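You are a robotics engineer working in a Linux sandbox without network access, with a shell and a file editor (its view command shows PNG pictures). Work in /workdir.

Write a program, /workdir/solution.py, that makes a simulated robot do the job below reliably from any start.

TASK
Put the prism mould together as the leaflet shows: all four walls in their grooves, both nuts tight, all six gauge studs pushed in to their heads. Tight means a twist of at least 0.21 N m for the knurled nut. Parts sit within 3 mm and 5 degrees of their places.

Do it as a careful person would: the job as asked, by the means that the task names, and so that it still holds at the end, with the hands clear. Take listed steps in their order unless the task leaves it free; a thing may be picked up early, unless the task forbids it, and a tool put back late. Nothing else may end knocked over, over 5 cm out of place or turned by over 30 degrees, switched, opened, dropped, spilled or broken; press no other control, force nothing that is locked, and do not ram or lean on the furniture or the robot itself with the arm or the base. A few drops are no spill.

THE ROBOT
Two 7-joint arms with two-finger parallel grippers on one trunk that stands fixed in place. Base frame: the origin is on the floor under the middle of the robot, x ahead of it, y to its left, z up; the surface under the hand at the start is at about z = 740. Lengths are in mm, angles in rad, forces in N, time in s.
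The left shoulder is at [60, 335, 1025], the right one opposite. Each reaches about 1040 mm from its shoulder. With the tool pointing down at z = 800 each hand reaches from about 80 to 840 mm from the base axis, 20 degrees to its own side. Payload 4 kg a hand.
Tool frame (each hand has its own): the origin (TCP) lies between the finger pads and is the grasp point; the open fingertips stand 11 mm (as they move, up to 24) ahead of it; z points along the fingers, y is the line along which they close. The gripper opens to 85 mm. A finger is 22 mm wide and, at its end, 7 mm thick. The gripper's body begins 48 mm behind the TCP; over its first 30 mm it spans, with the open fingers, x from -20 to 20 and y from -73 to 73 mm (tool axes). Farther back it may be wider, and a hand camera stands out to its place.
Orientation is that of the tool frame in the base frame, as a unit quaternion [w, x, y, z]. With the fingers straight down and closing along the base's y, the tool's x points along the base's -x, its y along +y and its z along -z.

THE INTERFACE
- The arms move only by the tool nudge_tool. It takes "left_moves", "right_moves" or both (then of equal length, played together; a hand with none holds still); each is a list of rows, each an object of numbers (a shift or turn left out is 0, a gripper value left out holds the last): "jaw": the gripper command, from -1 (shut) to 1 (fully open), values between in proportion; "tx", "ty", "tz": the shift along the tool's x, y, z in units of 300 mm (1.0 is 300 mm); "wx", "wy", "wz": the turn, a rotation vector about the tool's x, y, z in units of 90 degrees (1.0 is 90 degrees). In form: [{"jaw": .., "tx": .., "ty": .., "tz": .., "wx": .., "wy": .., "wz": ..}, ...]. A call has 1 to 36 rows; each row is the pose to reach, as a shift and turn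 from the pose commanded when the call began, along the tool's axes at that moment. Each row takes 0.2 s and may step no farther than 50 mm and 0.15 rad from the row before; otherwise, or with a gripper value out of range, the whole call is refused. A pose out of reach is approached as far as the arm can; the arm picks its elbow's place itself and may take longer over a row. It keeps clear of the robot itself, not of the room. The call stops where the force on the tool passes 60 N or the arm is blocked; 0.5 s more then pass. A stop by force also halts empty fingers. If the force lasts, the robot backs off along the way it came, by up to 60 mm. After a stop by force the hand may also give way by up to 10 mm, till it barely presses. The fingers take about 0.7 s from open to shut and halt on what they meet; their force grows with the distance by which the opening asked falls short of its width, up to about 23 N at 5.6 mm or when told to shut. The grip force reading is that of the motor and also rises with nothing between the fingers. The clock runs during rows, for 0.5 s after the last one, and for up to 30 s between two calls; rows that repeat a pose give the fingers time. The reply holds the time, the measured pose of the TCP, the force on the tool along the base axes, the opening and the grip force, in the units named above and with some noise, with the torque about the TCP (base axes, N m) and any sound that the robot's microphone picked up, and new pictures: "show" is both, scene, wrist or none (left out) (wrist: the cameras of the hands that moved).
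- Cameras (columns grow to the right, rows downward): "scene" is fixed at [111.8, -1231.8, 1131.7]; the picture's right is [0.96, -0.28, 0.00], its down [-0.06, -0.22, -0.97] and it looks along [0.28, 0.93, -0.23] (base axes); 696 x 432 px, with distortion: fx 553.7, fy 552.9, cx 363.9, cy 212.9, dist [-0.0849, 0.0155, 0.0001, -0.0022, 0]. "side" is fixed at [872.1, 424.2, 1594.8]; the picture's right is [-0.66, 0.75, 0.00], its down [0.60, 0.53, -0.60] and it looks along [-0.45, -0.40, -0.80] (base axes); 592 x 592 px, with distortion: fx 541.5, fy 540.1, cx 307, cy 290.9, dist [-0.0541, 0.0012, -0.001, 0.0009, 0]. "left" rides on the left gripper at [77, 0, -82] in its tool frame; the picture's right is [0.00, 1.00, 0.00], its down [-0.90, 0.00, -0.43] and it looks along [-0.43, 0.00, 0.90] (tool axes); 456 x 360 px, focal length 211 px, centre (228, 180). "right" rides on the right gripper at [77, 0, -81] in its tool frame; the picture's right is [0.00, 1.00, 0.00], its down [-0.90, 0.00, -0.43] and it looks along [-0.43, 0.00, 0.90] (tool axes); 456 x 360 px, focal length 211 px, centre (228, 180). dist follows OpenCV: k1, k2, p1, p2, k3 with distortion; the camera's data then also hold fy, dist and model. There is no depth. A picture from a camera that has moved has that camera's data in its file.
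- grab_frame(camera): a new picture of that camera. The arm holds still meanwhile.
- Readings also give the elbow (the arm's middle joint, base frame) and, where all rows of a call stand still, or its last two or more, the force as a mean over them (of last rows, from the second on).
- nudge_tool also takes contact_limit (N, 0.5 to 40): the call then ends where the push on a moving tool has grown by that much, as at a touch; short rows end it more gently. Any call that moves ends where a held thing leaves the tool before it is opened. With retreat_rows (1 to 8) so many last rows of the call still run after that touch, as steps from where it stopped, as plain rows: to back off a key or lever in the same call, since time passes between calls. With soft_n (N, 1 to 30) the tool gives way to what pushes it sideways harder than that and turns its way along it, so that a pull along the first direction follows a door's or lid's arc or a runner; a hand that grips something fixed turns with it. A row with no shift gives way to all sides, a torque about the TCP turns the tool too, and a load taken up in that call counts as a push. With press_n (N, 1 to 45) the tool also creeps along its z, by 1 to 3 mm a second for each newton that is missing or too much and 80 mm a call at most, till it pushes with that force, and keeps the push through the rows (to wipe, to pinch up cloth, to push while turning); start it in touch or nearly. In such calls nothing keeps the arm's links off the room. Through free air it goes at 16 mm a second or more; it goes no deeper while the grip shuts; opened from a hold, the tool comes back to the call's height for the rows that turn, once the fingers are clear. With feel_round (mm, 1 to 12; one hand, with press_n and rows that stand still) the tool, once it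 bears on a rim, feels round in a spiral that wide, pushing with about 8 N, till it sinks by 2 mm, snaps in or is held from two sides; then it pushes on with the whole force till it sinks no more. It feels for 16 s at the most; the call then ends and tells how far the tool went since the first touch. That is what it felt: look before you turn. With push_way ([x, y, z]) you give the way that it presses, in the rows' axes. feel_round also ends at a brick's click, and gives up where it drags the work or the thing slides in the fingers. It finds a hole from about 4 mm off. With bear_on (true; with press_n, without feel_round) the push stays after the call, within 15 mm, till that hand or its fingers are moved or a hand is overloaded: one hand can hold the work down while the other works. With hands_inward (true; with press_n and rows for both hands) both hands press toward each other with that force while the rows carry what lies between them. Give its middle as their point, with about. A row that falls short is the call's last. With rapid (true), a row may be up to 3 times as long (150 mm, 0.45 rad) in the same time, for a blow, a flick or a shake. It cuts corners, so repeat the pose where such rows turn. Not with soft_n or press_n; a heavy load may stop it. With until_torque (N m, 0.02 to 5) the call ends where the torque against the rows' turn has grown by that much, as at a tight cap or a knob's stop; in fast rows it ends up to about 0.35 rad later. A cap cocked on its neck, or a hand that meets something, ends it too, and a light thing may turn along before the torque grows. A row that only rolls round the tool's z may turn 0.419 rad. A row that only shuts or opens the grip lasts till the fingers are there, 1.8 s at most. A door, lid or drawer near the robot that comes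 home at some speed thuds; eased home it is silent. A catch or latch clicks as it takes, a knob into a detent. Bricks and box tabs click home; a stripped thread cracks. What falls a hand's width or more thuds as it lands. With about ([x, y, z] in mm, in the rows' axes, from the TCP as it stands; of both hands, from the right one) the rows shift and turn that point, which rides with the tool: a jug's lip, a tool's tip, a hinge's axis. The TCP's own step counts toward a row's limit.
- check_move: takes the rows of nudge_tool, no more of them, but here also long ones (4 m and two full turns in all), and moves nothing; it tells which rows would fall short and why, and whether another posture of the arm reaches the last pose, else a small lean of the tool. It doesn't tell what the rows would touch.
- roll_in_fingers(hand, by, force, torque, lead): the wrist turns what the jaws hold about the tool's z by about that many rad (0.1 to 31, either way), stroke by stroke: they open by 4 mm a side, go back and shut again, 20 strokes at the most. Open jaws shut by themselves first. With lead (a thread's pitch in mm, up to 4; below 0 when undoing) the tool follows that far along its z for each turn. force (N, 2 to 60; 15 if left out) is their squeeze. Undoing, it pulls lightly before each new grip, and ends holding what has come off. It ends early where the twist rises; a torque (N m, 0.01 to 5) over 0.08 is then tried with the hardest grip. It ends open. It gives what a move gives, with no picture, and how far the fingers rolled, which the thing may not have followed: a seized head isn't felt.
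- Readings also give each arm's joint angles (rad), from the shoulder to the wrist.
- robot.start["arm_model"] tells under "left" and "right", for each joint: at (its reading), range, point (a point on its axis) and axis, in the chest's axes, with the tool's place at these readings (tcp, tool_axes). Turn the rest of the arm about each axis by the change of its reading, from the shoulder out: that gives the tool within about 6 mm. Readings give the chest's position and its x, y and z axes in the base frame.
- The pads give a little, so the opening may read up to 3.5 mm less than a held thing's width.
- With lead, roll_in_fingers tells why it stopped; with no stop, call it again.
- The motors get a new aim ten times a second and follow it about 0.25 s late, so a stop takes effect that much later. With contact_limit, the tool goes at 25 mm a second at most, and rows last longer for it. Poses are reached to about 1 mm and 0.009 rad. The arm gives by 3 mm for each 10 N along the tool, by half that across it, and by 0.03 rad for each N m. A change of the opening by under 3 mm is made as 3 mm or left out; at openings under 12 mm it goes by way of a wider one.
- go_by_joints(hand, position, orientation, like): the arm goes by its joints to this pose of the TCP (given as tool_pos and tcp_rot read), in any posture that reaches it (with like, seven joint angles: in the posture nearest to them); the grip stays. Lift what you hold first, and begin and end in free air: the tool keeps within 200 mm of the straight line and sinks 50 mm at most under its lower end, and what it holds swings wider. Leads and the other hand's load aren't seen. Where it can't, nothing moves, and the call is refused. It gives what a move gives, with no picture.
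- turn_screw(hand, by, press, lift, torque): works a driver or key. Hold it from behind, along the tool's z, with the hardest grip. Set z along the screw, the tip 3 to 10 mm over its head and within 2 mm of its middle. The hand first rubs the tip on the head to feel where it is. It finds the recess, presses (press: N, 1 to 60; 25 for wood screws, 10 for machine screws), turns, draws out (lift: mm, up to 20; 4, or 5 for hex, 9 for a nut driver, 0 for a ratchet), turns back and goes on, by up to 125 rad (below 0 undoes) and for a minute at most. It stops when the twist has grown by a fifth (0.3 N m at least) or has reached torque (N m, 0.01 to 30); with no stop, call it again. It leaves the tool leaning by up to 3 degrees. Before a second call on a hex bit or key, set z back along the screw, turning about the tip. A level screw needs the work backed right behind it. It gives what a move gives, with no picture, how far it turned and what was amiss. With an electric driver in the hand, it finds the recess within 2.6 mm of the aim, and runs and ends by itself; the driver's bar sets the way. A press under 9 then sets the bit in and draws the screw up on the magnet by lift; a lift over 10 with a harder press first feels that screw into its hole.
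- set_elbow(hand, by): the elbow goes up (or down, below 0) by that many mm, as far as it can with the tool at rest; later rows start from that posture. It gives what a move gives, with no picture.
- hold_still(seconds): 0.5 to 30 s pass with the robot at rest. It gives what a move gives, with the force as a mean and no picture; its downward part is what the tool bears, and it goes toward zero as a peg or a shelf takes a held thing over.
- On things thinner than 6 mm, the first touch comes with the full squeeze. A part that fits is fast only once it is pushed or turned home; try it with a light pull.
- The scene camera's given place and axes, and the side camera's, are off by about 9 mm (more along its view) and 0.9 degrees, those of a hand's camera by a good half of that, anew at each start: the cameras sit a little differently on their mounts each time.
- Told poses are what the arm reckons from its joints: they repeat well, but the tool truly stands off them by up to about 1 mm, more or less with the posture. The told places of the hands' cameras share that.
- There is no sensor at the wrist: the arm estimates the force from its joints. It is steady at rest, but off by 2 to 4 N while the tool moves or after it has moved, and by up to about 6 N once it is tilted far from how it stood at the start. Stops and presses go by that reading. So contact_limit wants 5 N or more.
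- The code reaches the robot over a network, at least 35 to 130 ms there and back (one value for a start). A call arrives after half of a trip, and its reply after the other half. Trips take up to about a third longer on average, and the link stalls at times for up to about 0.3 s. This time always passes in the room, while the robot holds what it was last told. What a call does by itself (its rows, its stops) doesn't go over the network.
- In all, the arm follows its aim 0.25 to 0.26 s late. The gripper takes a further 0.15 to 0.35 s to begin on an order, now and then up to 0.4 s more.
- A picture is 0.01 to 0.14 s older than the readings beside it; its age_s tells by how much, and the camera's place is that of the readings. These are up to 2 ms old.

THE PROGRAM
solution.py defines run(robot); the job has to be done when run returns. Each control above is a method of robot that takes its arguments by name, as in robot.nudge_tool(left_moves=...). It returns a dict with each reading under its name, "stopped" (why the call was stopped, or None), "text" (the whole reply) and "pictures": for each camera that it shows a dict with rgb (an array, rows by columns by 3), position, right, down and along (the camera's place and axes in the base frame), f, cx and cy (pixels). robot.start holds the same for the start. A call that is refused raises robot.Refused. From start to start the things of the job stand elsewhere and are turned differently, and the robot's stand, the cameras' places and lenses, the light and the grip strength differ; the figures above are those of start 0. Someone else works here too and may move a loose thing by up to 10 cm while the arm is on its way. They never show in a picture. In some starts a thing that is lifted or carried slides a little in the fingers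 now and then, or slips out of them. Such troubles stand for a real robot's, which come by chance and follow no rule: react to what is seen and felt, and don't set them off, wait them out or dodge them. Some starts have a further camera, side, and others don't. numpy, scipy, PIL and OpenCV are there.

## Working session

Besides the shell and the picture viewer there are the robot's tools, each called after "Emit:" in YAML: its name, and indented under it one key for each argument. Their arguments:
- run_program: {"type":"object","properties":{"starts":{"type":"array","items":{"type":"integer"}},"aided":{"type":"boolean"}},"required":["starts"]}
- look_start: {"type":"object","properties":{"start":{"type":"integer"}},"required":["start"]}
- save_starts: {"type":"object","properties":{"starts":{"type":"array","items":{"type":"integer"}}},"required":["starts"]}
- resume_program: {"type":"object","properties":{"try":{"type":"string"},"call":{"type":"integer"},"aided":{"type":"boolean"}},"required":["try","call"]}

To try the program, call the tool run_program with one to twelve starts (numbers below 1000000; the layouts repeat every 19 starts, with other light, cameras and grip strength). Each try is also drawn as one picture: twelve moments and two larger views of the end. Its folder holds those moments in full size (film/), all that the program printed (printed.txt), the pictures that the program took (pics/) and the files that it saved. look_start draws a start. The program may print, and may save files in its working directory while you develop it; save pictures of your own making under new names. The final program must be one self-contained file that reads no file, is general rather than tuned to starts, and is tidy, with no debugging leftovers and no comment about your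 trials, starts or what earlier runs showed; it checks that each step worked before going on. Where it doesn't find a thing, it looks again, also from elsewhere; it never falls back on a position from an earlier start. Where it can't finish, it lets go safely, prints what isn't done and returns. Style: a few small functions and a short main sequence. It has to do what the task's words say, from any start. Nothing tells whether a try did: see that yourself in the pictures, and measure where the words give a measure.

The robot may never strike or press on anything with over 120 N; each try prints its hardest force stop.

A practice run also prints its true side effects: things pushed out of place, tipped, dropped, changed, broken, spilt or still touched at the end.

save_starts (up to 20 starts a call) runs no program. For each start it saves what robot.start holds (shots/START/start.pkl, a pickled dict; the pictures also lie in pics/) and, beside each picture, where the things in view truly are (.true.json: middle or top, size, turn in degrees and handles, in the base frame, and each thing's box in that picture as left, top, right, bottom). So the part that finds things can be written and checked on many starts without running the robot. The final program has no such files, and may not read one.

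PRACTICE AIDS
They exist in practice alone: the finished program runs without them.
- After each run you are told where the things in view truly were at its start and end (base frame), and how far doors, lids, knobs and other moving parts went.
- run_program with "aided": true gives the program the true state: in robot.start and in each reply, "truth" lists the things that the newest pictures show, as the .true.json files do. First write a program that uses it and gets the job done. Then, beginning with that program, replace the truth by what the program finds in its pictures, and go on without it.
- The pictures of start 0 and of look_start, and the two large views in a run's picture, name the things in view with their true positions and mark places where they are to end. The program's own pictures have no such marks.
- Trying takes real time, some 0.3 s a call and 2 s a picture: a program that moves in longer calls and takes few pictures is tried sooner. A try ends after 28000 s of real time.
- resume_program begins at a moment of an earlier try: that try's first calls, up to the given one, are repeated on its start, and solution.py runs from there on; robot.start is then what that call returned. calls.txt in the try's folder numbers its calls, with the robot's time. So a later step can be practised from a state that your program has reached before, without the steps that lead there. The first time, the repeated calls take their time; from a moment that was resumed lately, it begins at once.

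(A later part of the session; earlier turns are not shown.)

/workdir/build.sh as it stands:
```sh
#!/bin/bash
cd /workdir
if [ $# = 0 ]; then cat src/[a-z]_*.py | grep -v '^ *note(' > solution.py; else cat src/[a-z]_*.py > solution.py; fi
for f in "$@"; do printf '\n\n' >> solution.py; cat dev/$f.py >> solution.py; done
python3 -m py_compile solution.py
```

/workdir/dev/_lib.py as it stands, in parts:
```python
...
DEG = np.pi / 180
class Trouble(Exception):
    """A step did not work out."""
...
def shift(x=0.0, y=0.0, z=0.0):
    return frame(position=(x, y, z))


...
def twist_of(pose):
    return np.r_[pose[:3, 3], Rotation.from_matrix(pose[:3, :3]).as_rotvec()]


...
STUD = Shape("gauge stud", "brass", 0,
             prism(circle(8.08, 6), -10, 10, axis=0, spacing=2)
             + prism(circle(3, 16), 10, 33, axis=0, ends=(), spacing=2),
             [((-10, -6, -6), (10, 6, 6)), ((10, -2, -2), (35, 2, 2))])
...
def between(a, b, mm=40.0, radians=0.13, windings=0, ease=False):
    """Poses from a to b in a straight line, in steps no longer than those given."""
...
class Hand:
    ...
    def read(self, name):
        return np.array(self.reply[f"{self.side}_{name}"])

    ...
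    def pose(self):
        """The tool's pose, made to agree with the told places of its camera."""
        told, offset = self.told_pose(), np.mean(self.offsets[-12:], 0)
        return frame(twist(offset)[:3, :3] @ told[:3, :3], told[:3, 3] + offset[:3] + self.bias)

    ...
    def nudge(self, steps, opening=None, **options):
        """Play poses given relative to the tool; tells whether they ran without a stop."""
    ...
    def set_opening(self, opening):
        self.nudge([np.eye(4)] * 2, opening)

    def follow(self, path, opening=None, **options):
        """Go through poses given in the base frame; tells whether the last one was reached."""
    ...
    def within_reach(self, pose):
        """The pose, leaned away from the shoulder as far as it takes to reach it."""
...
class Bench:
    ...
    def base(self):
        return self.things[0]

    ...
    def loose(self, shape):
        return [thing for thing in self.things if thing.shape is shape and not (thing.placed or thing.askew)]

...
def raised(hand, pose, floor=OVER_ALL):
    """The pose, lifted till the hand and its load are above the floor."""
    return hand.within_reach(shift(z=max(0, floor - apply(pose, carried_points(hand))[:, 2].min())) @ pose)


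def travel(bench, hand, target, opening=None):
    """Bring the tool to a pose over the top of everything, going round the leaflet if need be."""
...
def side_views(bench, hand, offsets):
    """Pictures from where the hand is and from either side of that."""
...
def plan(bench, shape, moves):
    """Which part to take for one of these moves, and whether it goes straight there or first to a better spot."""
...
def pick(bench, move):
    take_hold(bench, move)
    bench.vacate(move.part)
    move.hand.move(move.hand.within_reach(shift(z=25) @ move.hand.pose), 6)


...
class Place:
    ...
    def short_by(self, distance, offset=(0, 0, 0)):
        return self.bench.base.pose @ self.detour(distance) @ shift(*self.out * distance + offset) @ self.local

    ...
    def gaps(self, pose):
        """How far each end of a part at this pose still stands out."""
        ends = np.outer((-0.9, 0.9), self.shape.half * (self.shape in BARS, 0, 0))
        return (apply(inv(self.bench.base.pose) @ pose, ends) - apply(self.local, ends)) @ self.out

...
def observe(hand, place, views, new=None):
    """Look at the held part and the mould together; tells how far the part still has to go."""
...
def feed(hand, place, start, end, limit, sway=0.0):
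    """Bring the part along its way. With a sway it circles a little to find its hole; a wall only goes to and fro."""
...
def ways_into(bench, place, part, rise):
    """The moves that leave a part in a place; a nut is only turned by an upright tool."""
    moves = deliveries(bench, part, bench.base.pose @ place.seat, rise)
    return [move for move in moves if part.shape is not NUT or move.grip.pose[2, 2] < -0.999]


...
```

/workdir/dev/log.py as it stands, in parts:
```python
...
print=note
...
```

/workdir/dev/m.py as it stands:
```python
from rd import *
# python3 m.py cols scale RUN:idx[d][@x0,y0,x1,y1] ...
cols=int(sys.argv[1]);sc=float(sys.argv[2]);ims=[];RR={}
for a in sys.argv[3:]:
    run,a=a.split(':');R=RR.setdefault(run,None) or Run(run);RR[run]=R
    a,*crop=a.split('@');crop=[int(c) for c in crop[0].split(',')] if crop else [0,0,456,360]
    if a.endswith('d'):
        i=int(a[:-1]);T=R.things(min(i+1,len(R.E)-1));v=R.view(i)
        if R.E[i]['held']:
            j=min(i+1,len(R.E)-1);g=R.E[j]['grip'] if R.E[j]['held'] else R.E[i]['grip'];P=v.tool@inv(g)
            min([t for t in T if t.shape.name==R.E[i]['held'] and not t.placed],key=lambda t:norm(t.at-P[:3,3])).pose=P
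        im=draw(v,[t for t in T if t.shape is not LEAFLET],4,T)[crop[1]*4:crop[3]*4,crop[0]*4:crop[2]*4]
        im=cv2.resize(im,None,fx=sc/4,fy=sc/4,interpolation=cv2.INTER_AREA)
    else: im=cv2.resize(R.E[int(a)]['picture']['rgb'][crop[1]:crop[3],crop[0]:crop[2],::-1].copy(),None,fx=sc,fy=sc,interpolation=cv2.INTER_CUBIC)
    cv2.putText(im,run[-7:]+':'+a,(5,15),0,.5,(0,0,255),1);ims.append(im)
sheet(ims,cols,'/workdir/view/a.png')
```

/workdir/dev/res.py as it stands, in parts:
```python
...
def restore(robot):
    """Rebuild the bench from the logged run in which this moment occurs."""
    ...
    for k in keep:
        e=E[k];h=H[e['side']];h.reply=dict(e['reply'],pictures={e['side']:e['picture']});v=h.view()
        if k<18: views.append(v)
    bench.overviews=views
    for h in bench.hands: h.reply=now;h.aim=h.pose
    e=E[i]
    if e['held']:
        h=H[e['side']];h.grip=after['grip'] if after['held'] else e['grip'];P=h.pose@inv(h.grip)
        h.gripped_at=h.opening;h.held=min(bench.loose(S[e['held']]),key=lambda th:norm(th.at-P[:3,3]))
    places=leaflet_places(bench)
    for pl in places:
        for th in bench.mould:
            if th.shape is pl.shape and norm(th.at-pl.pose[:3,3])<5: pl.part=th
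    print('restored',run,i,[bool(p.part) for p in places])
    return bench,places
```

```bash
cd /workdir; awk '$1>=655 && $1<=705' runs/015_start2/dbg.txt | cut -c1-250 | head -70
```

```text
 656 1665.7   view 185 left
 658 1668.0   view 186 left
 660 1670.7   view 187 left
 660 1670.7 mould 0.85 [0.53 -0.68 -0.53 | -0.06 0.06 0.12] [698.87 123.34 752.28]
 660 1670.7 seated 0.82 [-0.59 0.09 -0.28 | -1.74 0.10 -0.31] [0.59 0.59]
 660 1670.7 plan gauge stud 6.39 inf
 660 1670.7 == gauge stud left [772.89 -81.02 746.91] width 15 cost 6.39 lean [-25.58 -11.39  -0.  ]
 664 1679.9   view 188 left
 664 1679.9 close look 0.72 [0.70 -0.53 0.06 | 0.00 -0.00 0.21]
 667 1685.6   > nudge_tool {'contact_limit': 10} [774.1 -82.8 769.3] F [-0.3  1.5  0.4] M [-0.1  -0.12 -0.05] 29.10 
 668 1687.2 gripped 16.00 32.6 [-0.21 0.19 0.89 | 0.12 0.20 0.12]
 669 1687.9   view 189 left
 669 1687.9 held [0.03 -0.09 -0.01 | -0.00 -0.00 0.19] 16.00 [1.1 1.6 0. ]
 675 1704.4   view 190 left
 677 1706.9   view 191 left
 679 1709.2   view 192 left
 679 1709.2 held [0.01 -0.06 -0.31 | 0.01 -0.15 0.06] 16.00 [-1.5  0.9 -0.4]
 679 1709.2 mould 0.83 [-0.46 0.61 0.68 | 0.09 0.01 -0.12] [699.4  123.89 752.96]
 679 1709.2    off [-32.98 -0.37 55.74 | 0.21 -0.08 0.05] gap [32.98 32.98]
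 680 1713.0   > nudge_tool {'contact_limit': 10} [838.6 145.2 795.1] F [-0.8  1.9  1. ] M [-0.16 -0.09 -0.01] 16.00 
 681 1713.8   view 193 left
 681 1713.8 held [0.02 -0.19 -0.46 | -0.00 -0.17 -0.03] 16.00 [-0.8  1.9  1. ]
 681 1713.8 mould 0.82 [-0.03 -0.05 0.10 | 0.05 -0.05 -0.02] [699.35 123.91 753.06]
 681 1713.8    off [-30.72 -0.19 0.48 | -0.32 0.07 0.07] gap [30.72 30.72]
 681 1713.8 attempt 25 0.00
 682 1715.4   > nudge_tool {'contact_limit': 10} [835.7 144.6 794.6] F [-0.1  2.5  0.2] M [-0.22  0.03 -0.16] 16.00 
 683 1717.2   > nudge_tool {'contact_limit': 12} [831.  144.9 798. ] F [ 8.2  1.3 -0.9] M [-0.05 -0.35 -0.16] 16.00 
 684 1717.9   view 194 left
 684 1717.9 held [-0.02 -0.17 -0.62 | -0.00 0.16 -0.02] 16.00 [ 6.8  2.4 -0.5]
 684 1717.9 mould 0.83 [-0.01 0.09 -0.25 | -0.01 -0.01 -0.00] [699.43 123.93 752.81]
 684 1717.9    off [-23.45 -0.62 3.50 | 0.21 0.76 0.20] gap [23.45 23.45]
 684 1717.9 attempt 25 1.50
 685 1719.8   > nudge_tool {'contact_limit': 10} [832.  143.2 792.8] F [2.2 1.7 1.5] M [ 0.06  0.07 -0.12] 16.00 
 686 1726.3   > nudge_tool {'contact_limit': 12} [831.1 144.8 796.3] F [8.9 1.3 0.6] M [-0.05 -0.35  0.07] 16.00 
 687 1727.1   view 195 left
 687 1727.1 held [-0.02 -0.22 -0.50 | -0.00 0.20 -0.03] 16.00 [8.7 1.5 0.8]
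 687 1727.1 mould 0.82 [-0.03 0.04 -0.12 | -0.00 -0.04 -0.01] [699.46 123.97 752.7 ]
 687 1727.1    off [-23.55 -1.06 1.53 | -0.01 0.83 0.43] gap [23.55 23.55]
 687 1727.1 attempt 25 2.20
 688 1728.7   > nudge_tool {'contact_limit': 10} [832.2 143.9 794.1] F [3.  2.8 1.4] M [-0.27 -0.03 -0.06] 16.00 
 689 1735.2   > nudge_tool {'contact_limit': 12} [830.2 144.  795. ] F [8.7 2.1 1. ] M [ 0.01 -0.2  -0.01] 14.00 
 690 1736.0   view 196 left
 690 1736.0 held [-0.05 0.03 -0.87 | 0.00 0.42 0.00] 14.00 [8.6 2.2 0.9]
 690 1736.0 mould 0.83 [0.04 -0.07 0.23 | 0.01 0.01 0.01] [699.4  123.92 752.92]
 690 1736.0    off [-22.38 -0.27 -0.02 | 0.18 0.48 0.05] gap [22.38 22.38]
 690 1736.0 attempt 25 3.00
 691 1737.8   > nudge_tool {'contact_limit': 10} [830.7 142.7 792.5] F [1.2 2.1 0.8] M [-0.1  -0.06 -0.14] 14.00 
 692 1744.6   > nudge_tool {'contact_limit': 12} [829.  143.9 795.7] F [4.4 2.6 0.1] M [-0.26 -0.43 -0.16] 14.00 
 693 1745.3   view 197 left
 693 1745.3 held [-0.08 0.02 -1.05 | 0.00 0.61 0.00] 14.00 [ 4.6  2.7 -0.3]
 693 1745.3    moved
 693 1745.3 mould 0.83 [-0.01 0.06 -0.21 | -0.03 0.02 -0.00] [699.46 123.94 752.72]
 693 1745.3    off [-21.11 -0.02 -0.01 | 0.13 0.89 0.03] gap [21.11 21.11]
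 694 1749.0   > nudge_tool {'contact_limit': 18} [812.5 141.5 808.4] F [10.3  3.6  9.3] M [-0.19 -0.34 -0.16] 14.00 
 699 1756.2   view 198 left
 701 1758.9   view 199 left
 703 1761.2   view 200 left
 703 1761.2 mould 0.82 [0.20 -0.22 0.32 | -0.08 0.06 0.07] [699.27 123.71 753.04]
 703 1761.2 seated 0.13 [-4.89 0.08 0.06 | -6.21 -0.14 0.23] [4.89 4.89]
```

```bash
cd /workdir; for r in runs/01[45]_start*; do echo "$r: $(awk '/== gauge stud/{s=1} s&&/attempt 25/{printf "%s ", $NF} /seated/&&s{printf "| "}' $r/dbg.txt)"; done; for r in runs/01[45]_start*; do echo "$r: $(awk '/attempt (55|20|15) /{printf "%s/%s ", $(NF-1), $NF} /seated/{printf "| "}' $r/dbg.txt | cut -c1-130)"; done
```

```text
runs/014_start1: 0.00 | 0.00 | 0.00 | 0.00 | 0.00 | 0.00 | 
runs/014_start10: 0.00 | 0.00 | 0.00 | 0.00 | 0.00 | 0.00 | 
runs/014_start11: 
runs/014_start5: 
runs/014_start6: 0.00 | 0.00 | 0.00 | 0.00 | 0.00 | 0.00 | 
runs/014_start7: 0.00 | 0.00 1.50 2.20 3.00 0.00 | 0.00 1.50 2.20 3.00 0.00 | 0.00 1.50 2.20 3.00 0.00 | 
runs/014_start8: 0.00 | 0.00 | 0.00 | 0.00 | 0.00 1.50 2.20 | 0.00 | 
runs/014_start9: 0.00 | 0.00 | 0.00 | 0.00 | 0.00 1.50 2.20 | 0.00 | 
runs/015_start0: | | | | | | 0.00 | | 0.00 | 0.00 | 0.00 | 0.00 | 0.00 | 
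runs/015_start11: 0.00 | 0.00 | 0.00 | 0.00 | 0.00 | 0.00 | 
runs/015_start14: 0.00 | 0.00 | 0.00 | 0.00 | 0.00 1.50 2.20 | 0.00 | 
runs/015_start2: 0.00 | 0.00 1.50 | 0.00 1.50 | 0.00 | | 0.00 1.50 2.20 3.00 | | | 0.00 | | 0.00 | 
runs/015_start3: 0.00 | 0.00 | 0.00 | | 0.00 | 0.00 | 0.00 | 
runs/015_start4: 0.00 | 0.00 | 0.00 | 0.00 | 0.00 | 0.00 | 
runs/015_start5: 0.00 | 0.00 | 0.00 | 0.00 | 0.00 | 0.00 | 
runs/015_start7: 0.00 | 0.00 | 0.00 | 0.00 | 0.00 | 0.00 | 
runs/014_start1: 55/0.90 20/0.90 | 55/0.90 20/0.90 | 15/0.90 | 15/0.90 | | | | | | | | | | | 
runs/014_start10: 55/0.90 20/0.90 | 55/0.90 20/0.90 | 15/0.90 | 15/0.90 | | | | | | | | | | | 
runs/014_start11: 55/0.90 20/0.90 | 55/0.90 20/0.90 | 15/0.90 | 15/0.90 | | | | 
runs/014_start5: 55/0.90 20/0.90 | 55/0.90 20/0.90 | 15/0.90 | 15/0.90 | 
runs/014_start6: 55/0.90 20/0.90 | 55/0.90 20/0.90 | 15/0.90 | 15/0.90 | | | | | | | | | | | 
runs/014_start7: 55/0.90 20/0.90 | 55/0.90 20/0.90 | 15/0.90 | 15/0.90 | | | | | | | | | 
runs/014_start8: 55/0.90 20/0.90 | 55/0.90 20/0.90 | 15/0.90 | 15/0.90 | | | | | | | | | | | 
runs/014_start9: 55/0.90 20/0.90 | 55/0.90 20/0.90 | 15/0.90 | 15/0.90 | | | | | | | | | | | 
runs/015_start0: 55/0.90 20/0.90 | 55/0.90 20/0.90 | 15/0.90 | 15/0.90 | | | | | | | | | | | | 
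runs/015_start11: 55/0.90 20/0.90 | 55/0.90 | 15/0.90 | 15/0.90 | | | | | | | | | | | 
runs/015_start14: 55/0.90 20/0.90 | 55/0.90 20/0.90 | 15/0.90 | 15/0.90 | | | | | | | | | | | 
runs/015_start2: 55/0.90 20/0.90 | 55/0.90 20/0.90 | 15/0.90 | 15/0.90 | | | | | | | | | | | | | | | | 
runs/015_start3: 55/0.90 20/0.90 | 55/0.90 20/0.90 | 15/0.90 | 15/0.90 | | | | | | | | | | | | 
runs/015_start4: 55/0.90 20/0.90 | 55/0.90 20/0.90 | 15/0.90 | 15/0.90 | | | | | | | | | | | 
runs/015_start5: 55/0.90 20/0.90 | 55/0.90 20/0.90 | 15/0.90 | 15/0.90 | | | | | | | | | | | 
runs/015_start7: 55/0.90 20/0.90 | 55/0.90 20/0.90 | 15/0.90 | 15/0.90 | | | | | | | | | | | 
```

```bash
cd /workdir; for r in 015_start2 014_start8 014_start9 015_start14; do echo == $r; awk '/== gauge stud/{s=1} s&&(/== gauge|attempt|off|limit.: 1[28]/)' runs/$r/dbg.txt | cut -c1-170 | awk '/== gauge/{if(n>1)printf "%s", b; b=""; n=0} /attempt/{n++} {b=b $0 "\n"} END{if(n>1)printf "%s", b}' | head -52; done
```

```text
== 015_start2
 543 1458.8 == gauge stud right [ 701.43 -227.41  746.84] width 15 cost 0.86 lean [ 0. -0.  0.]
 563 1493.4    off [-34.61 0.21 56.35 | -0.28 -0.09 0.02] gap [34.61 34.61]
 565 1497.9    off [-31.25 0.31 0.52 | -0.26 0.02 0.04] gap [31.25 31.25]
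 565 1497.9 attempt 25 0.00
 567 1501.5   > nudge_tool {'contact_limit': 12} [567.9 105.6 793.5] F [-2.1  1.1  2.3] M [-0.35 -0.2   0.01] 16.00 stopped in row 6 (right hand): the force on the tool c
 568 1502.2    off [-23.26 0.44 0.73 | -0.09 0.27 -0.02] gap [23.26 23.26]
 568 1502.2 attempt 25 1.50
 570 1510.5   > nudge_tool {'contact_limit': 12} [572.7 106.2 792.8] F [-4.2  0.6  3.6] M [-0.19 -0.36  0.03] 16.00 
 571 1511.3    off [-18.23 0.21 0.27 | 0.24 -0.33 -0.03] gap [18.23 18.23]
 572 1514.7   > nudge_tool {'contact_limit': 18} [590.7 108.7 793. ] F [-7.5 -0.6  7.4] M [-0.25 -0.25 -0.03] 16.00 
 581 1527.2 == gauge stud right [ 599.29 -268.45  746.9 ] width 15 cost 0.59 lean [ 0. -0.  0.]
 599 1557.1    off [-33.25 -0.25 55.95 | -0.30 0.20 0.06] gap [33.25 33.25]
 601 1561.4    off [-30.95 -0.65 1.39 | 0.14 0.71 0.02] gap [30.95 30.95]
 601 1561.4 attempt 25 0.00
 603 1564.6   > nudge_tool {'contact_limit': 12} [573.6  56.6 790.1] F [-7.6 -1.1  4.1] M [-0.03 -0.14 -0.16] 16.00 
 604 1565.3    off [-23.66 0.76 -1.24 | -0.21 0.47 0.04] gap [23.66 23.66]
 604 1565.3 attempt 25 1.50
 606 1573.7   > nudge_tool {'contact_limit': 12} [578.4  56.1 792.4] F [-2.3 -0.2  3.8] M [-0.05 -0.26 -0.07] 16.00 
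 607 1574.4    off [-18.62 -0.11 1.52 | 0.19 -0.42 0.18] gap [18.62 18.62]
 608 1577.8   > nudge_tool {'contact_limit': 18} [598.2  59.7 793. ] F [-6.8 -0.9  8.5] M [-0.28 -0.16 -0.07] 16.00 
 660 1670.7 == gauge stud left [772.89 -81.02 746.91] width 15 cost 6.39 lean [-25.58 -11.39  -0.  ]
 679 1709.2    off [-32.98 -0.37 55.74 | 0.21 -0.08 0.05] gap [32.98 32.98]
 681 1713.8    off [-30.72 -0.19 0.48 | -0.32 0.07 0.07] gap [30.72 30.72]
 681 1713.8 attempt 25 0.00
 683 1717.2   > nudge_tool {'contact_limit': 12} [831.  144.9 798. ] F [ 8.2  1.3 -0.9] M [-0.05 -0.35 -0.16] 16.00 
 684 1717.9    off [-23.45 -0.62 3.50 | 0.21 0.76 0.20] gap [23.45 23.45]
 684 1717.9 attempt 25 1.50
 686 1726.3   > nudge_tool {'contact_limit': 12} [831.1 144.8 796.3] F [8.9 1.3 0.6] M [-0.05 -0.35  0.07] 16.00 
 687 1727.1    off [-23.55 -1.06 1.53 | -0.01 0.83 0.43] gap [23.55 23.55]
 687 1727.1 attempt 25 2.20
 689 1735.2   > nudge_tool {'contact_limit': 12} [830.2 144.  795. ] F [8.7 2.1 1. ] M [ 0.01 -0.2  -0.01] 14.00 
 690 1736.0    off [-22.38 -0.27 -0.02 | 0.18 0.48 0.05] gap [22.38 22.38]
 690 1736.0 attempt 25 3.00
 692 1744.6   > nudge_tool {'contact_limit': 12} [829.  143.9 795.7] F [4.4 2.6 0.1] M [-0.26 -0.43 -0.16] 14.00 
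 693 1745.3    off [-21.11 -0.02 -0.01 | 0.13 0.89 0.03] gap [21.11 21.11]
 694 1749.0   > nudge_tool {'contact_limit': 18} [812.5 141.5 808.4] F [10.3  3.6  9.3] M [-0.19 -0.34 -0.16] 14.00 
== 014_start8
 551 1495.5 == gauge stud right [ 534.09 -225.89  747.  ] width 15 cost 0.33 lean [-0. -0. -0.]
 569 1521.5    off [-33.24 0.03 55.48 | -0.08 -0.07 -0.07] gap [33.24 33.24]
 571 1526.2    off [-30.66 0.16 1.43 | -0.07 0.08 -0.07] gap [30.66 30.66]
 571 1526.2 attempt 25 0.00
 573 1529.8   > nudge_tool {'contact_limit': 12} [ 640.  -170.7  792.5] F [-1.3 -8.1  3.5] M [ 0.55 -0.18 -0.04] 16.10 
 574 1530.6    off [-22.77 -0.67 1.32 | -0.07 0.28 -0.17] gap [22.77 22.77]
 574 1530.6 attempt 25 1.50
 576 1539.3   > nudge_tool {'contact_limit': 12} [ 639.2 -171.8  789. ] F [-0.3 -5.9  2.6] M [ 0.11 -0.06 -0.17] 16.10 
 577 1540.1    off [-24.40 0.07 -2.54 | 0.12 0.73 -0.03] gap [24.4 24.4]
 577 1540.1 attempt 25 2.20
 579 1549.2   > nudge_tool {'contact_limit': 12} [ 639.2 -165.4  792.3] F [ 1.1 -1.5  1.6] M [ 0.35 -0.11 -0.11] 16.10 
 580 1550.0    off [-17.88 0.35 0.77 | -0.24 -0.40 -0.15] gap [17.88 17.88]
 581 1553.6   > nudge_tool {'contact_limit': 18} [ 638.9 -147.1  792.7] F [-1.7 -5.9  5.9] M [ 0.54 -0.45 -0.06] 16.10 
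== 014_start9
 497 1344.9 == gauge stud right [ 380.51 -380.36  746.8 ] width 15 cost 0.33 lean [-0.  0.  0.]
 515 1378.6    off [-33.80 -0.11 56.33 | -0.16 -0.04 0.05] gap [33.8 33.8]
 517 1383.2    off [-31.37 -0.19 0.02 | -0.13 0.01 0.10] gap [31.37 31.37]
 517 1383.2 attempt 25 0.00
 519 1386.7   > nudge_tool {'contact_limit': 12} [ 480.3 -152.3  792.6] F [ 0.2 -5.5  0.6] M [-0.32  0.22  0.  ] 16.00 
 520 1387.5    off [-23.30 -0.08 -0.15 | -0.06 0.37 -0.08] gap [23.3 23.3]
 520 1387.5 attempt 25 1.50
 522 1396.2   > nudge_tool {'contact_limit': 12} [ 480.2 -152.3  791.8] F [-0.9 -6.5 -1.8] M [-0.2  -0.17  0.01] 16.00 
 523 1396.9    off [-23.41 0.22 -1.13 | -0.08 0.57 -0.43] gap [23.41 23.41]
 523 1396.9 attempt 25 2.20
 525 1405.4   > nudge_tool {'contact_limit': 12} [ 480.8 -149.3  793.7] F [-1.3  0.  -1.5] M [-0.08 -0.08  0.06] 16.00 
 526 1406.2    off [-20.07 -0.37 1.12 | -0.14 0.06 0.13] gap [20.07 20.07]
 527 1409.8   > nudge_tool {'contact_limit': 18} [ 481.8 -127.6  793.7] F [-0.6 -1.   2.7] M [-0.17 -0.07  0.1 ] 16.00 
== 015_start14
 669 1715.5 == gauge stud right [ 435.19 -338.67  746.95] width 15 cost 0.33 lean [ 0. -0.  0.]
 687 1749.9    off [-33.73 0.18 55.74 | -0.17 -0.20 0.43] gap [33.73 33.73]
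 689 1754.5    off [-30.62 -0.33 0.40 | -0.11 -0.18 -0.05] gap [30.62 30.62]
 689 1754.5 attempt 25 0.00
 691 1757.7   > nudge_tool {'contact_limit': 12} [525.3 -96.5 792.8] F [-1.1 -5.9  6.7] M [-0.01 -0.17  0.02] 15.70 
 692 1758.5    off [-23.31 -0.36 1.03 | -0.02 0.10 -0.18] gap [23.31 23.31]
 692 1758.5 attempt 25 1.50
 694 1767.2   > nudge_tool {'contact_limit': 12} [525.5 -97.3 790.5] F [-0.3 -8.1  2.8] M [ 0.11 -0.26 -0.01] 15.70 
 695 1768.0    off [-24.64 -0.33 -1.58 | 0.15 1.01 0.17] gap [24.64 24.64]
 695 1768.0 attempt 25 2.20
 697 1776.2   > nudge_tool {'contact_limit': 12} [524.5 -88.9 792.8] F [-0.3 -0.7  0.7] M [ 0.12 -0.31  0.03] 15.70 
 698 1777.0    off [-15.58 0.69 -0.17 | 0.00 -0.15 -0.01] gap [15.58 15.58]
 699 1780.2   > nudge_tool {'contact_limit': 18} [525.  -72.9 792.4] F [-0.3 -4.4  2.8] M [-0.08 -0.06  0.1 ] 15.70 
```

```bash
cd /workdir/dev; python3 m.py 3 3 015_start2:193d@150,110,310,270 015_start2:194d@150,110,310,270 015_start2:197d@150,110,310,270 015_start2:193@150,110,310,270 015_start2:194@150,110,310,270 015_start2:197@150,110,310,270
```

```text
(no output)
```

View /workdir/view/a.png

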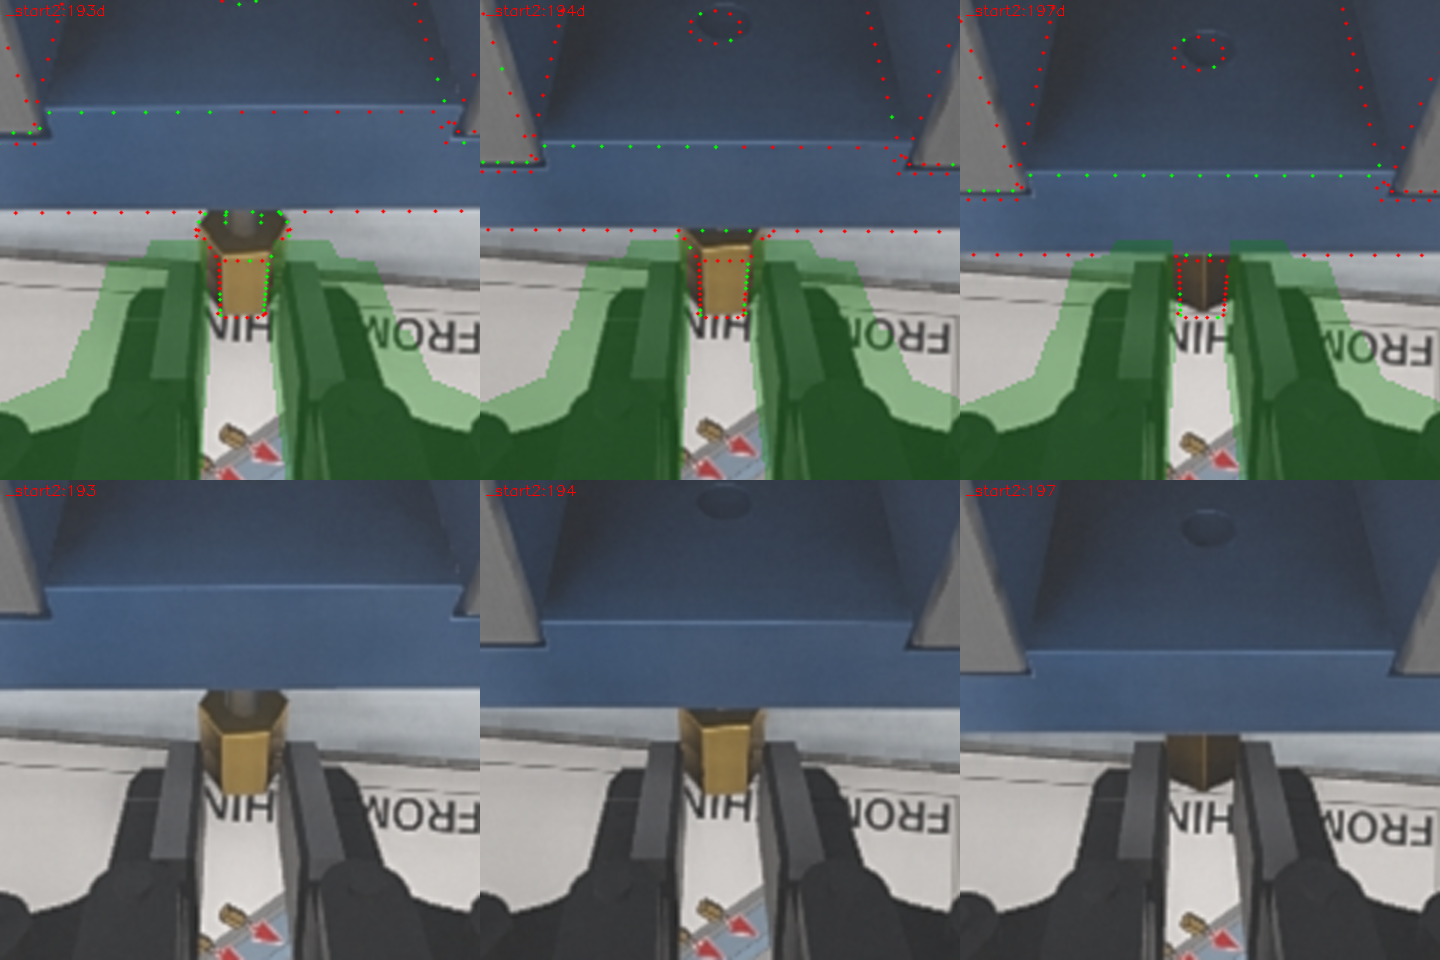

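```bash
cd /workdir/dev; python3 m.py 4 4 015_start2:188d@180,100,276,230 015_start2:189d@180,100,276,230 015_start2:190d@180,100,276,230 015_start2:192d@180,100,276,230  015_start2:188@180,100,276,230 015_start2:189@180,100,276,230 015_start2:190@180,100,276,230 015_start2:192@180,100,276,230
```

```text
(no output)
```

View /workdir/view/a.png

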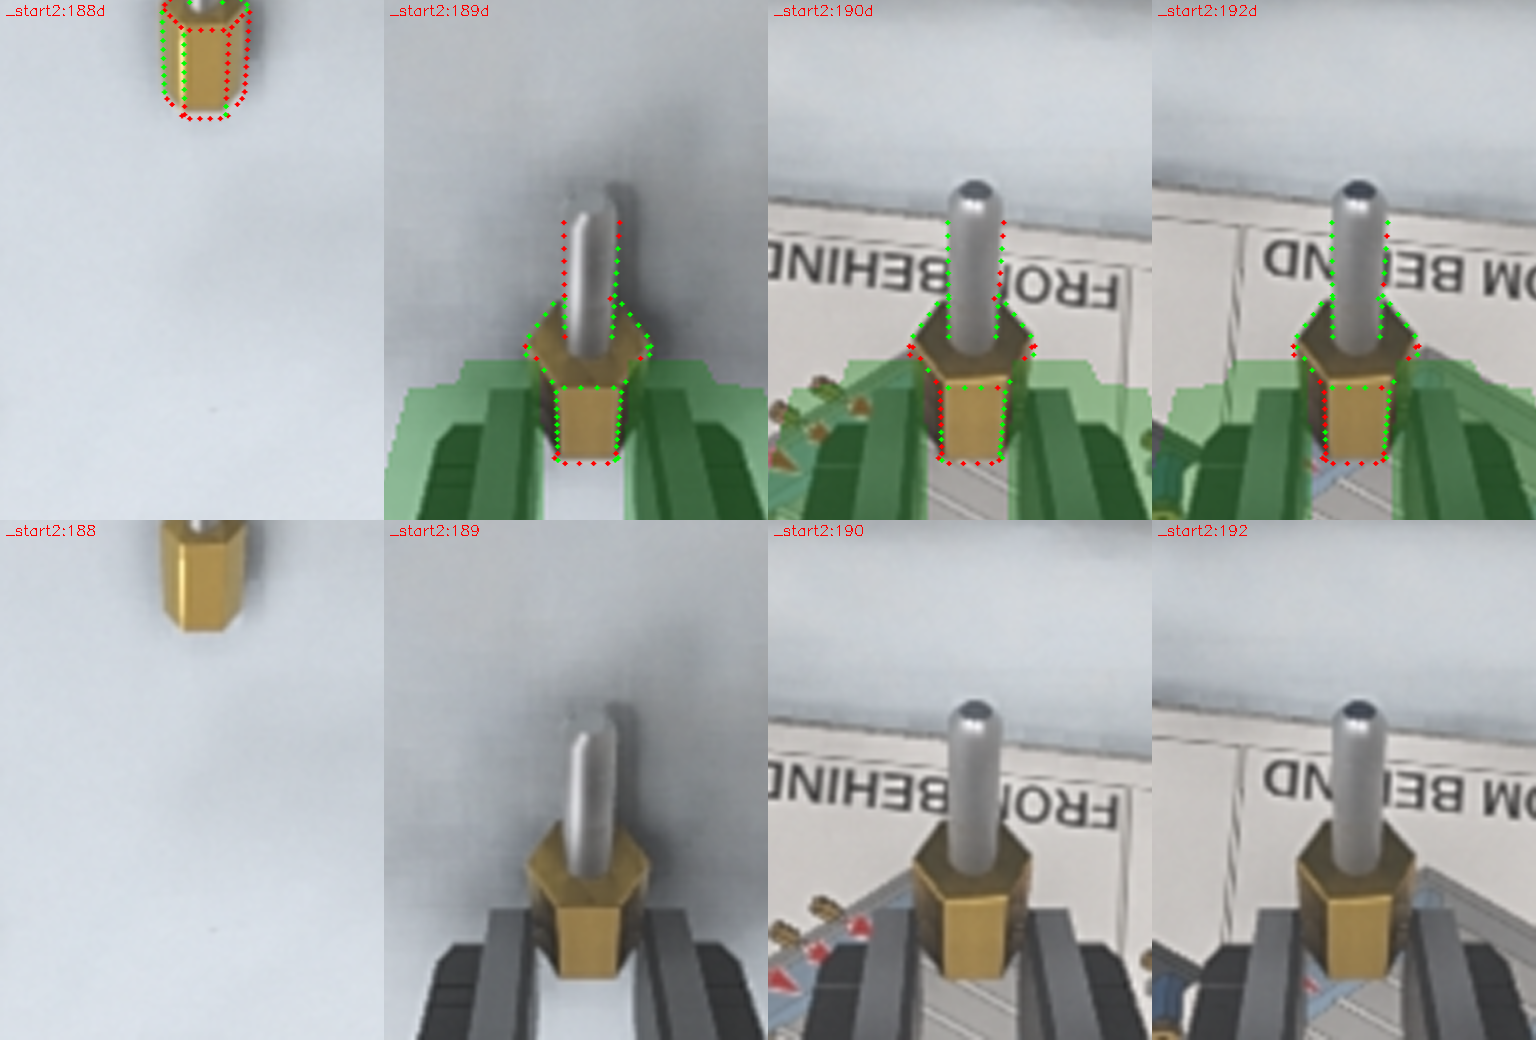

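```bash
cd /workdir/dev; cat > st.py <<'E'
import re,sys,glob,numpy as np
np.set_printoptions(precision=1,suppress=True,linewidth=200)
def nums(s): return [float(x) for x in re.findall(r'-?\d+\.?\d*',s)]
rows=[]
for f in sorted(sum((glob.glob(f'/workdir/runs/{a}*/dbg.txt') for a in sys.argv[1:]),[])):
    T=open(f).read().split('== ')
    for b in T:
        if not b.startswith('gauge stud') or 'attempt 25' not in b: continue
        L=b.split('\n');side=L[0].split()[2];lean=np.hypot(*nums(L[0].split('lean')[1])[:2])
        i=[k for k,l in enumerate(L) if 'attempt 25' in l]
        offs=[(k,nums(l.split('off')[1])) for k,l in enumerate(L) if '   off' in l]
        o0=[o for k,o in offs if k<i[0]][-1];o1=[o for k,o in offs if k>i[0]][0]
        F=lambda l:np.array(nums(l.split(' F ')[1])[:3])
        f0=F(L[i[0]+1]);push=[l for l in L if "limit': 18" in l]
        fe=F(push[0])-f0 if push else np.zeros(3)*np.nan
        mz=nums([l for l in L[:i[0]] if 'mould' in l][-1])[-1]
        held=[nums(l.split('held')[1]) for l in L[:i[0]] if ' held [' in l]
        g=nums([l for l in L if 'gripped' in l][0].split('gripped')[1])
        rows.append([len(i),lean,mz-754,o0[1],o0[2],o1[0],o1[1],o1[2],fe[2],held[0][0],held[-2][2],held[-2][4],g[0]])
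        if len(i)>1: print(f[14:25],side,np.array(rows[-1]))
R=np.array(rows);ok=R[:,0]==1
print('n lean mz y0 z0 gap1 y1 z1 Fz hx hz hpitch w');print(ok.sum(),len(R));print(np.nanmean(R[ok],0));print(np.nanstd(R[ok],0))
print(np.round(np.corrcoef(R[ok][:,1:].T)[7],2))
E
python3 st.py 014 015
```

```text
014_start7/ right [  4.   14.    0.1  -0.5   2.5 -23.4   0.4   2.    nan   0.7  -0.1  -0.1  16.1]
014_start7/ right [  4.   14.    0.1  -0.5   5.1 -22.5  -0.3  -0.3   nan  -1.1  -0.2  -1.1  16.1]
014_start7/ right [  4.   21.   -0.1  -0.3   0.8 -23.7   0.    0.4   nan  -0.8   0.1  -0.5  16.5]
014_start8/ right [  3.    0.   -0.9   0.2   1.4 -22.8  -0.7   1.3   3.7   0.4  -0.   -0.8  16.1]
014_start9/ right [  3.    0.   -1.1  -0.2   0.  -23.3  -0.1  -0.1   3.4   0.1   0.1  -0.8  16. ]
015_start14 right [  3.    0.   -1.1  -0.3   0.4 -23.3  -0.4   1.    0.9  -0.9  -0.8   0.1  15.9]
015_start2/ right [  2.    0.   -0.7   0.3   0.5 -23.3   0.4   0.7   6.6  -0.5  -0.4   0.1  16. ]
015_start2/ right [  2.    0.   -0.8  -0.7   1.4 -23.7   0.8  -1.2   6.6   0.4   0.4  -0.8  16. ]
015_start2/ left [  4.   28.   -0.9  -0.2   0.5 -23.4  -0.6   3.5   9.1   0.   -0.3  -0.1  16. ]
n lean mz y0 z0 gap1 y1 z1 Fz hx hz hpitch w
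77 86
[  1.    2.9  -0.7  -0.   -0.  -19.   -0.   -0.    0.1  -0.3  -0.2  -0.2  16. ]
[0.  7.8 0.5 0.3 0.6 0.4 0.3 0.6 2.2 0.6 0.5 0.4 0.1]
[-0.3  0.  -0.1  0.2  0.1 -0.   0.4  1.   0.  -0.2  0.2 -0. ]
```

```bash
cd /workdir; python3 - <<'E'
s=open('dev/res.py').read()
s=s.replace("""if th.shape is pl.shape and norm(th.at-pl.pose[:3,3])<5: pl.part=th""","""if th.shape is pl.shape and norm(th.at-pl.short_by(0)[:3,3])<5: pl.filled=True""").replace("[bool(p.part) for p in places]","[p.filled for p in places]").replace("h.gripped_at=h.opening;","")
open('dev/res.py','w').write(s)
E
cat dev/resume.txt; grep -n "== gauge" runs/015_start2/dbg.txt runs/015_start14/dbg.txt | cut -c1-150; sed -n '658,665p' runs/015_start2/calls.txt | cut -c1-200; head -3 runs/015_start2/calls.txt | cut -c1-200; tail -2 runs/015_start2/calls.txt | cut -c1-200
```

```text
012_start7 012_start0 012_start14 008_start4 008_start3 008_start14
runs/015_start2/dbg.txt:442: 510 1404.1 == gauge stud left [ 473.41 -170.17  747.  ] width 15 cost 0.60 lean [-0.  0.  0.]
runs/015_start2/dbg.txt:474: 543 1458.8 == gauge stud right [ 701.43 -227.41  746.84] width 15 cost 0.86 lean [ 0. -0.  0.]
runs/015_start2/dbg.txt:513: 581 1527.2 == gauge stud right [ 599.29 -268.45  746.9 ] width 15 cost 0.59 lean [ 0. -0.  0.]
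runs/015_start2/dbg.txt:553: 617 1590.5 == gauge stud left [ 521.3  -210.63  746.95] width 15 cost 4.50 lean [-27.65   4.41   0.  ]
runs/015_start2/dbg.txt:590: 660 1670.7 == gauge stud left [772.89 -81.02 746.91] width 15 cost 6.39 lean [-25.58 -11.39  -0.  ]
runs/015_start2/dbg.txt:678: 757 1857.4 == gauge stud left [828.36 125.56 747.97] width 15 cost 22.83 lean [-10.7  -15.65  -0.  ]
runs/015_start2/dbg.txt:692: 778 1901.7 == gauge stud left [450. -70. 747.] width 15 cost 3.36 lean [-21.   0.   0.]
runs/015_start2/dbg.txt:730: 819 1976.8 == gauge stud right [ 745.56 -254.85  746.85] width 15 cost 17.06 lean [ 0. -0.  0.]
runs/015_start2/dbg.txt:742: 838 2016.3 == gauge stud left [450. -70. 747.] width 15 cost 10.08 lean [-14.   0.   0.]
runs/015_start14/dbg.txt:445: 535 1489.1 == gauge stud left [ 392.85 -137.37  747.  ] width 15 cost 0.61 lean [-0.  0.  0.]
runs/015_start14/dbg.txt:477: 568 1543.7 == gauge stud right [ 619.88 -208.1   746.88] width 15 cost 0.33 lean [ 0. -0.  0.]
runs/015_start14/dbg.txt:510: 603 1604.5 == gauge stud right [ 659.28 -268.79  746.99] width 15 cost 0.59 lean [-0.  0.  0.]
runs/015_start14/dbg.txt:543: 636 1658.1 == gauge stud right [ 495.87 -327.89  746.94] width 15 cost 0.60 lean [ 0. -0.  0.]
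runs/015_start14/dbg.txt:576: 669 1715.5 == gauge stud right [ 435.19 -338.67  746.95] width 15 cost 0.33 lean [ 0. -0.  0.]
runs/015_start14/dbg.txt:623: 708 1793.0 == gauge stud right [ 538.45 -237.29  746.93] width 15 cost 0.59 lean [0. 0. 0.]
658 1668.0 s nudge_tool
659 1670.0 s nudge_tool
660 1670.7 s nudge_tool
661 1672.4 s nudge_tool
662 1678.4 s nudge_tool
663 1679.2 s nudge_tool
664 1679.9 s nudge_tool
665 1682.1 s nudge_tool
1 0.9 s nudge_tool
2 4.2 s nudge_tool
3 5.0 s nudge_tool
875 2083.7 s nudge_tool
876 2087.9 s nudge_tool
```

```bash
cd /workdir; echo "015_start2 015_start14" > dev/resume.txt; cat > dev/t_stud.py <<'E'
def run(robot):
    try: _trial(robot)
    except Exception: print(traceback.format_exc())
def _trial(robot):
    bench,places=restore(robot)
    place=[p for p in places if not p.filled][0]
    moves=ways_into(bench,place,bench.loose(STUD)[0],0)
    move,direct=plan(bench,STUD,moves);pick(bench,move);hand=move.hand
    place.local=inv(bench.base.pose)@move.goal;views=[]
    travel(bench,hand,raised(hand,place.short_by(34)@hand.grip))
    observe(hand,place,views,side_views(bench,hand,(32,-32,0)))
    hand.move(hand.within_reach(place.short_by(31)@hand.grip),5,contact_limit=10);observe(hand,place,views)
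    across=np.array([1.,0,0]);up=np.array([0,0,1.])
    def off(): return twist_of(inv(bench.base.pose@place.local)@hand.pose@inv(hand.grip))[:3]
    def gap(): return place.gaps(hand.pose@inv(hand.grip)).max()
    def go(pts,limit=12):
        path=[hand.within_reach(place.short_by(d,a*across+b*up)@hand.grip) for d,a,b in pts]
        return hand.follow(between(hand.aim,path[0],4,.03)+path[1:],contact_limit=limit)
    def line(d0,d1,e,n=5): return [(d,*e) for d in np.linspace(d0,d1,n)]
    def spiral(d0,d1,e,R,n=30): return [(d0+(d1-d0)*k/n,e[0]+R*(k/n)**.6*np.cos(k*.9),e[1]+R*(k/n)**.6*np.sin(k*.9)) for k in range(n)]
    def get_in():
        for e in [(0,0),(0,-1.5),(0,1.5),(1.5,0),(-1.5,0),(0,-3),(0,3),(1.5,-2),(-1.5,2),(-1.5,-2),(1.5,2),(0,-4.5),(0,4.5)]:
            go([(27.5,*e)]);go(line(27.5,19,e))
            if gap()<20.8: print('GOTIN',e);return
        raise Trouble('no way in')
    def reseat():
        go(line(min(gap(),19),3,(0,0),8),15);part=hand.held;g=gap();hand.held=None
        hand.set_opening(26);hand.move(place.short_by(g)@grip0,2);hand.move(place.short_by(g)@grip0,2);hand.set_opening(0);hand.held=part
        hand.grip=inv(place.short_by(g))@hand.pose
        go(line(g,28,(0,0),8),25)
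    grip0=hand.grip.copy()
    get_in();reseat()
    rng=np.random.default_rng(1);n=0
    for rep in range(3):
      for R in (1.0,1.6,2.2):
        for ang in range(0,360,45):
            e=(R*np.cos(ang*DEG),R*np.sin(ang*DEG))
            go([(28,*e)]);go([(27.5,*e)]);o0=off();go(line(27.5,19,e));o1=off();res='straight'
            if gap()>20.8:
                s='ABCD'[n%4];n+=1
                if s=='A': go(spiral(22,22,e,2.4)+line(21,19,e,3))
                if s=='B': go(spiral(22,18.5,e,2.8))
                if s=='C':
                    go([(23.5,*e)])
                    hand.nudge([np.eye(4)]*2,press_n=6,feel_round=3,push_way=(inv(hand.pose)[:3,:3]@bench.base.pose[:3,:3]@-place.out).tolist());hand.aim=hand.pose
                if s=='D':
                    keep=place.local;place.local=shift(*e[0]*across+e[1]*up)@keep
                    feed(hand,place,gap(),27.5,10);feed(hand,place,27.5,19,12,2.2);place.local=keep
                res=s+(' ok' if gap()<20.8 else ' FAIL')
            print('TRIAL',R,ang,o0,o1,res,off(),hand.opening)
            if gap()>20.8: get_in()
            if res!='straight': reseat()
            else: go(line(19,28,e,3),25)
E
./build.sh log res t_stud
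```

```text
(no output)
```

Emit:
resume_program:
  try: "015_start2"
  call: 660

```text
start 2: the program ran to its end; ended at 2518 s after 515 calls; force stops 0; side effects: mould stud2 is still touched; picture: runs/016_start2/film.png
truly, at the start (base frame, mm): mould base middle [698.0, 124.0, 774.0], turned -172.0 degrees; end plate middle [562.0, -67.0, 760.0], turned 111.0 degrees; end plate middle [455.0, 207.0, 760.0], turned 6.0 degrees; mould wall middle [571.0, 420.0, 766.0], turned -91.0 degrees; mould wall middle [601.0, 302.0, 760.0], turned -178.0 degrees; mould wall middle [671.0, 418.0, 766.0], turned -91.0 degrees; mould wall middle [811.0, 382.0, 760.0], turned -122.0 degrees; gauge stud middle [521.0, -198.0, 747.0], turned -97.0 degrees; gauge stud middle [693.0, -217.0, 747.0], turned -53.0 degrees; gauge stud middle [767.0, -68.0, 747.0], turned -65.0 degrees; gauge stud middle [470.0, -181.0, 747.0], turned -100.0 degrees; gauge stud middle [597.0, -279.0, 747.0], turned -98.0 degrees; gauge stud middle [751.0, -264.0, 747.0], turned -59.0 degrees; knurled nut middle [702.0, -289.0, 747.0], turned 96.0 degrees; knurled nut middle [665.0, -341.0, 747.0], turned 157.0 degrees; wooden holder middle [646.0, 418.0, 748.0], turned -91.0 degrees
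truly, at the end (base frame, mm): mould base middle [698.0, 124.0, 774.0], turned -171.0 degrees; end plate middle [611.0, 112.0, 774.0], turned -172.0 degrees; end plate middle [785.0, 137.0, 774.0], turned 8.0 degrees; mould wall middle [687.0, 199.0, 774.0], turned -172.0 degrees; mould wall middle [695.0, 149.0, 774.0], turned -172.0 degrees; mould wall middle [702.0, 100.0, 774.0], turned -172.0 degrees; mould wall middle [709.0, 50.0, 774.0], turned -172.0 degrees; gauge stud middle [799.0, 88.0, 774.0], turned 111.0 degrees; gauge stud middle [604.0, 111.0, 774.0], turned -69.0 degrees; gauge stud middle [822.0, 142.0, 773.0], turned -87.0 degrees; gauge stud middle [597.0, 161.0, 774.0], turned 110.0 degrees; gauge stud middle [611.0, 62.0, 774.0], turned 110.0 degrees; gauge stud middle [751.0, -264.0, 747.0], turned -59.0 degrees; knurled nut middle [625.0, 20.0, 801.0], turned -90.0 degrees; knurled nut middle [772.0, 228.0, 801.0], turned 155.0 degrees; leaflet middle [984.0, 127.0, 873.0], turned -90.0 degrees
```

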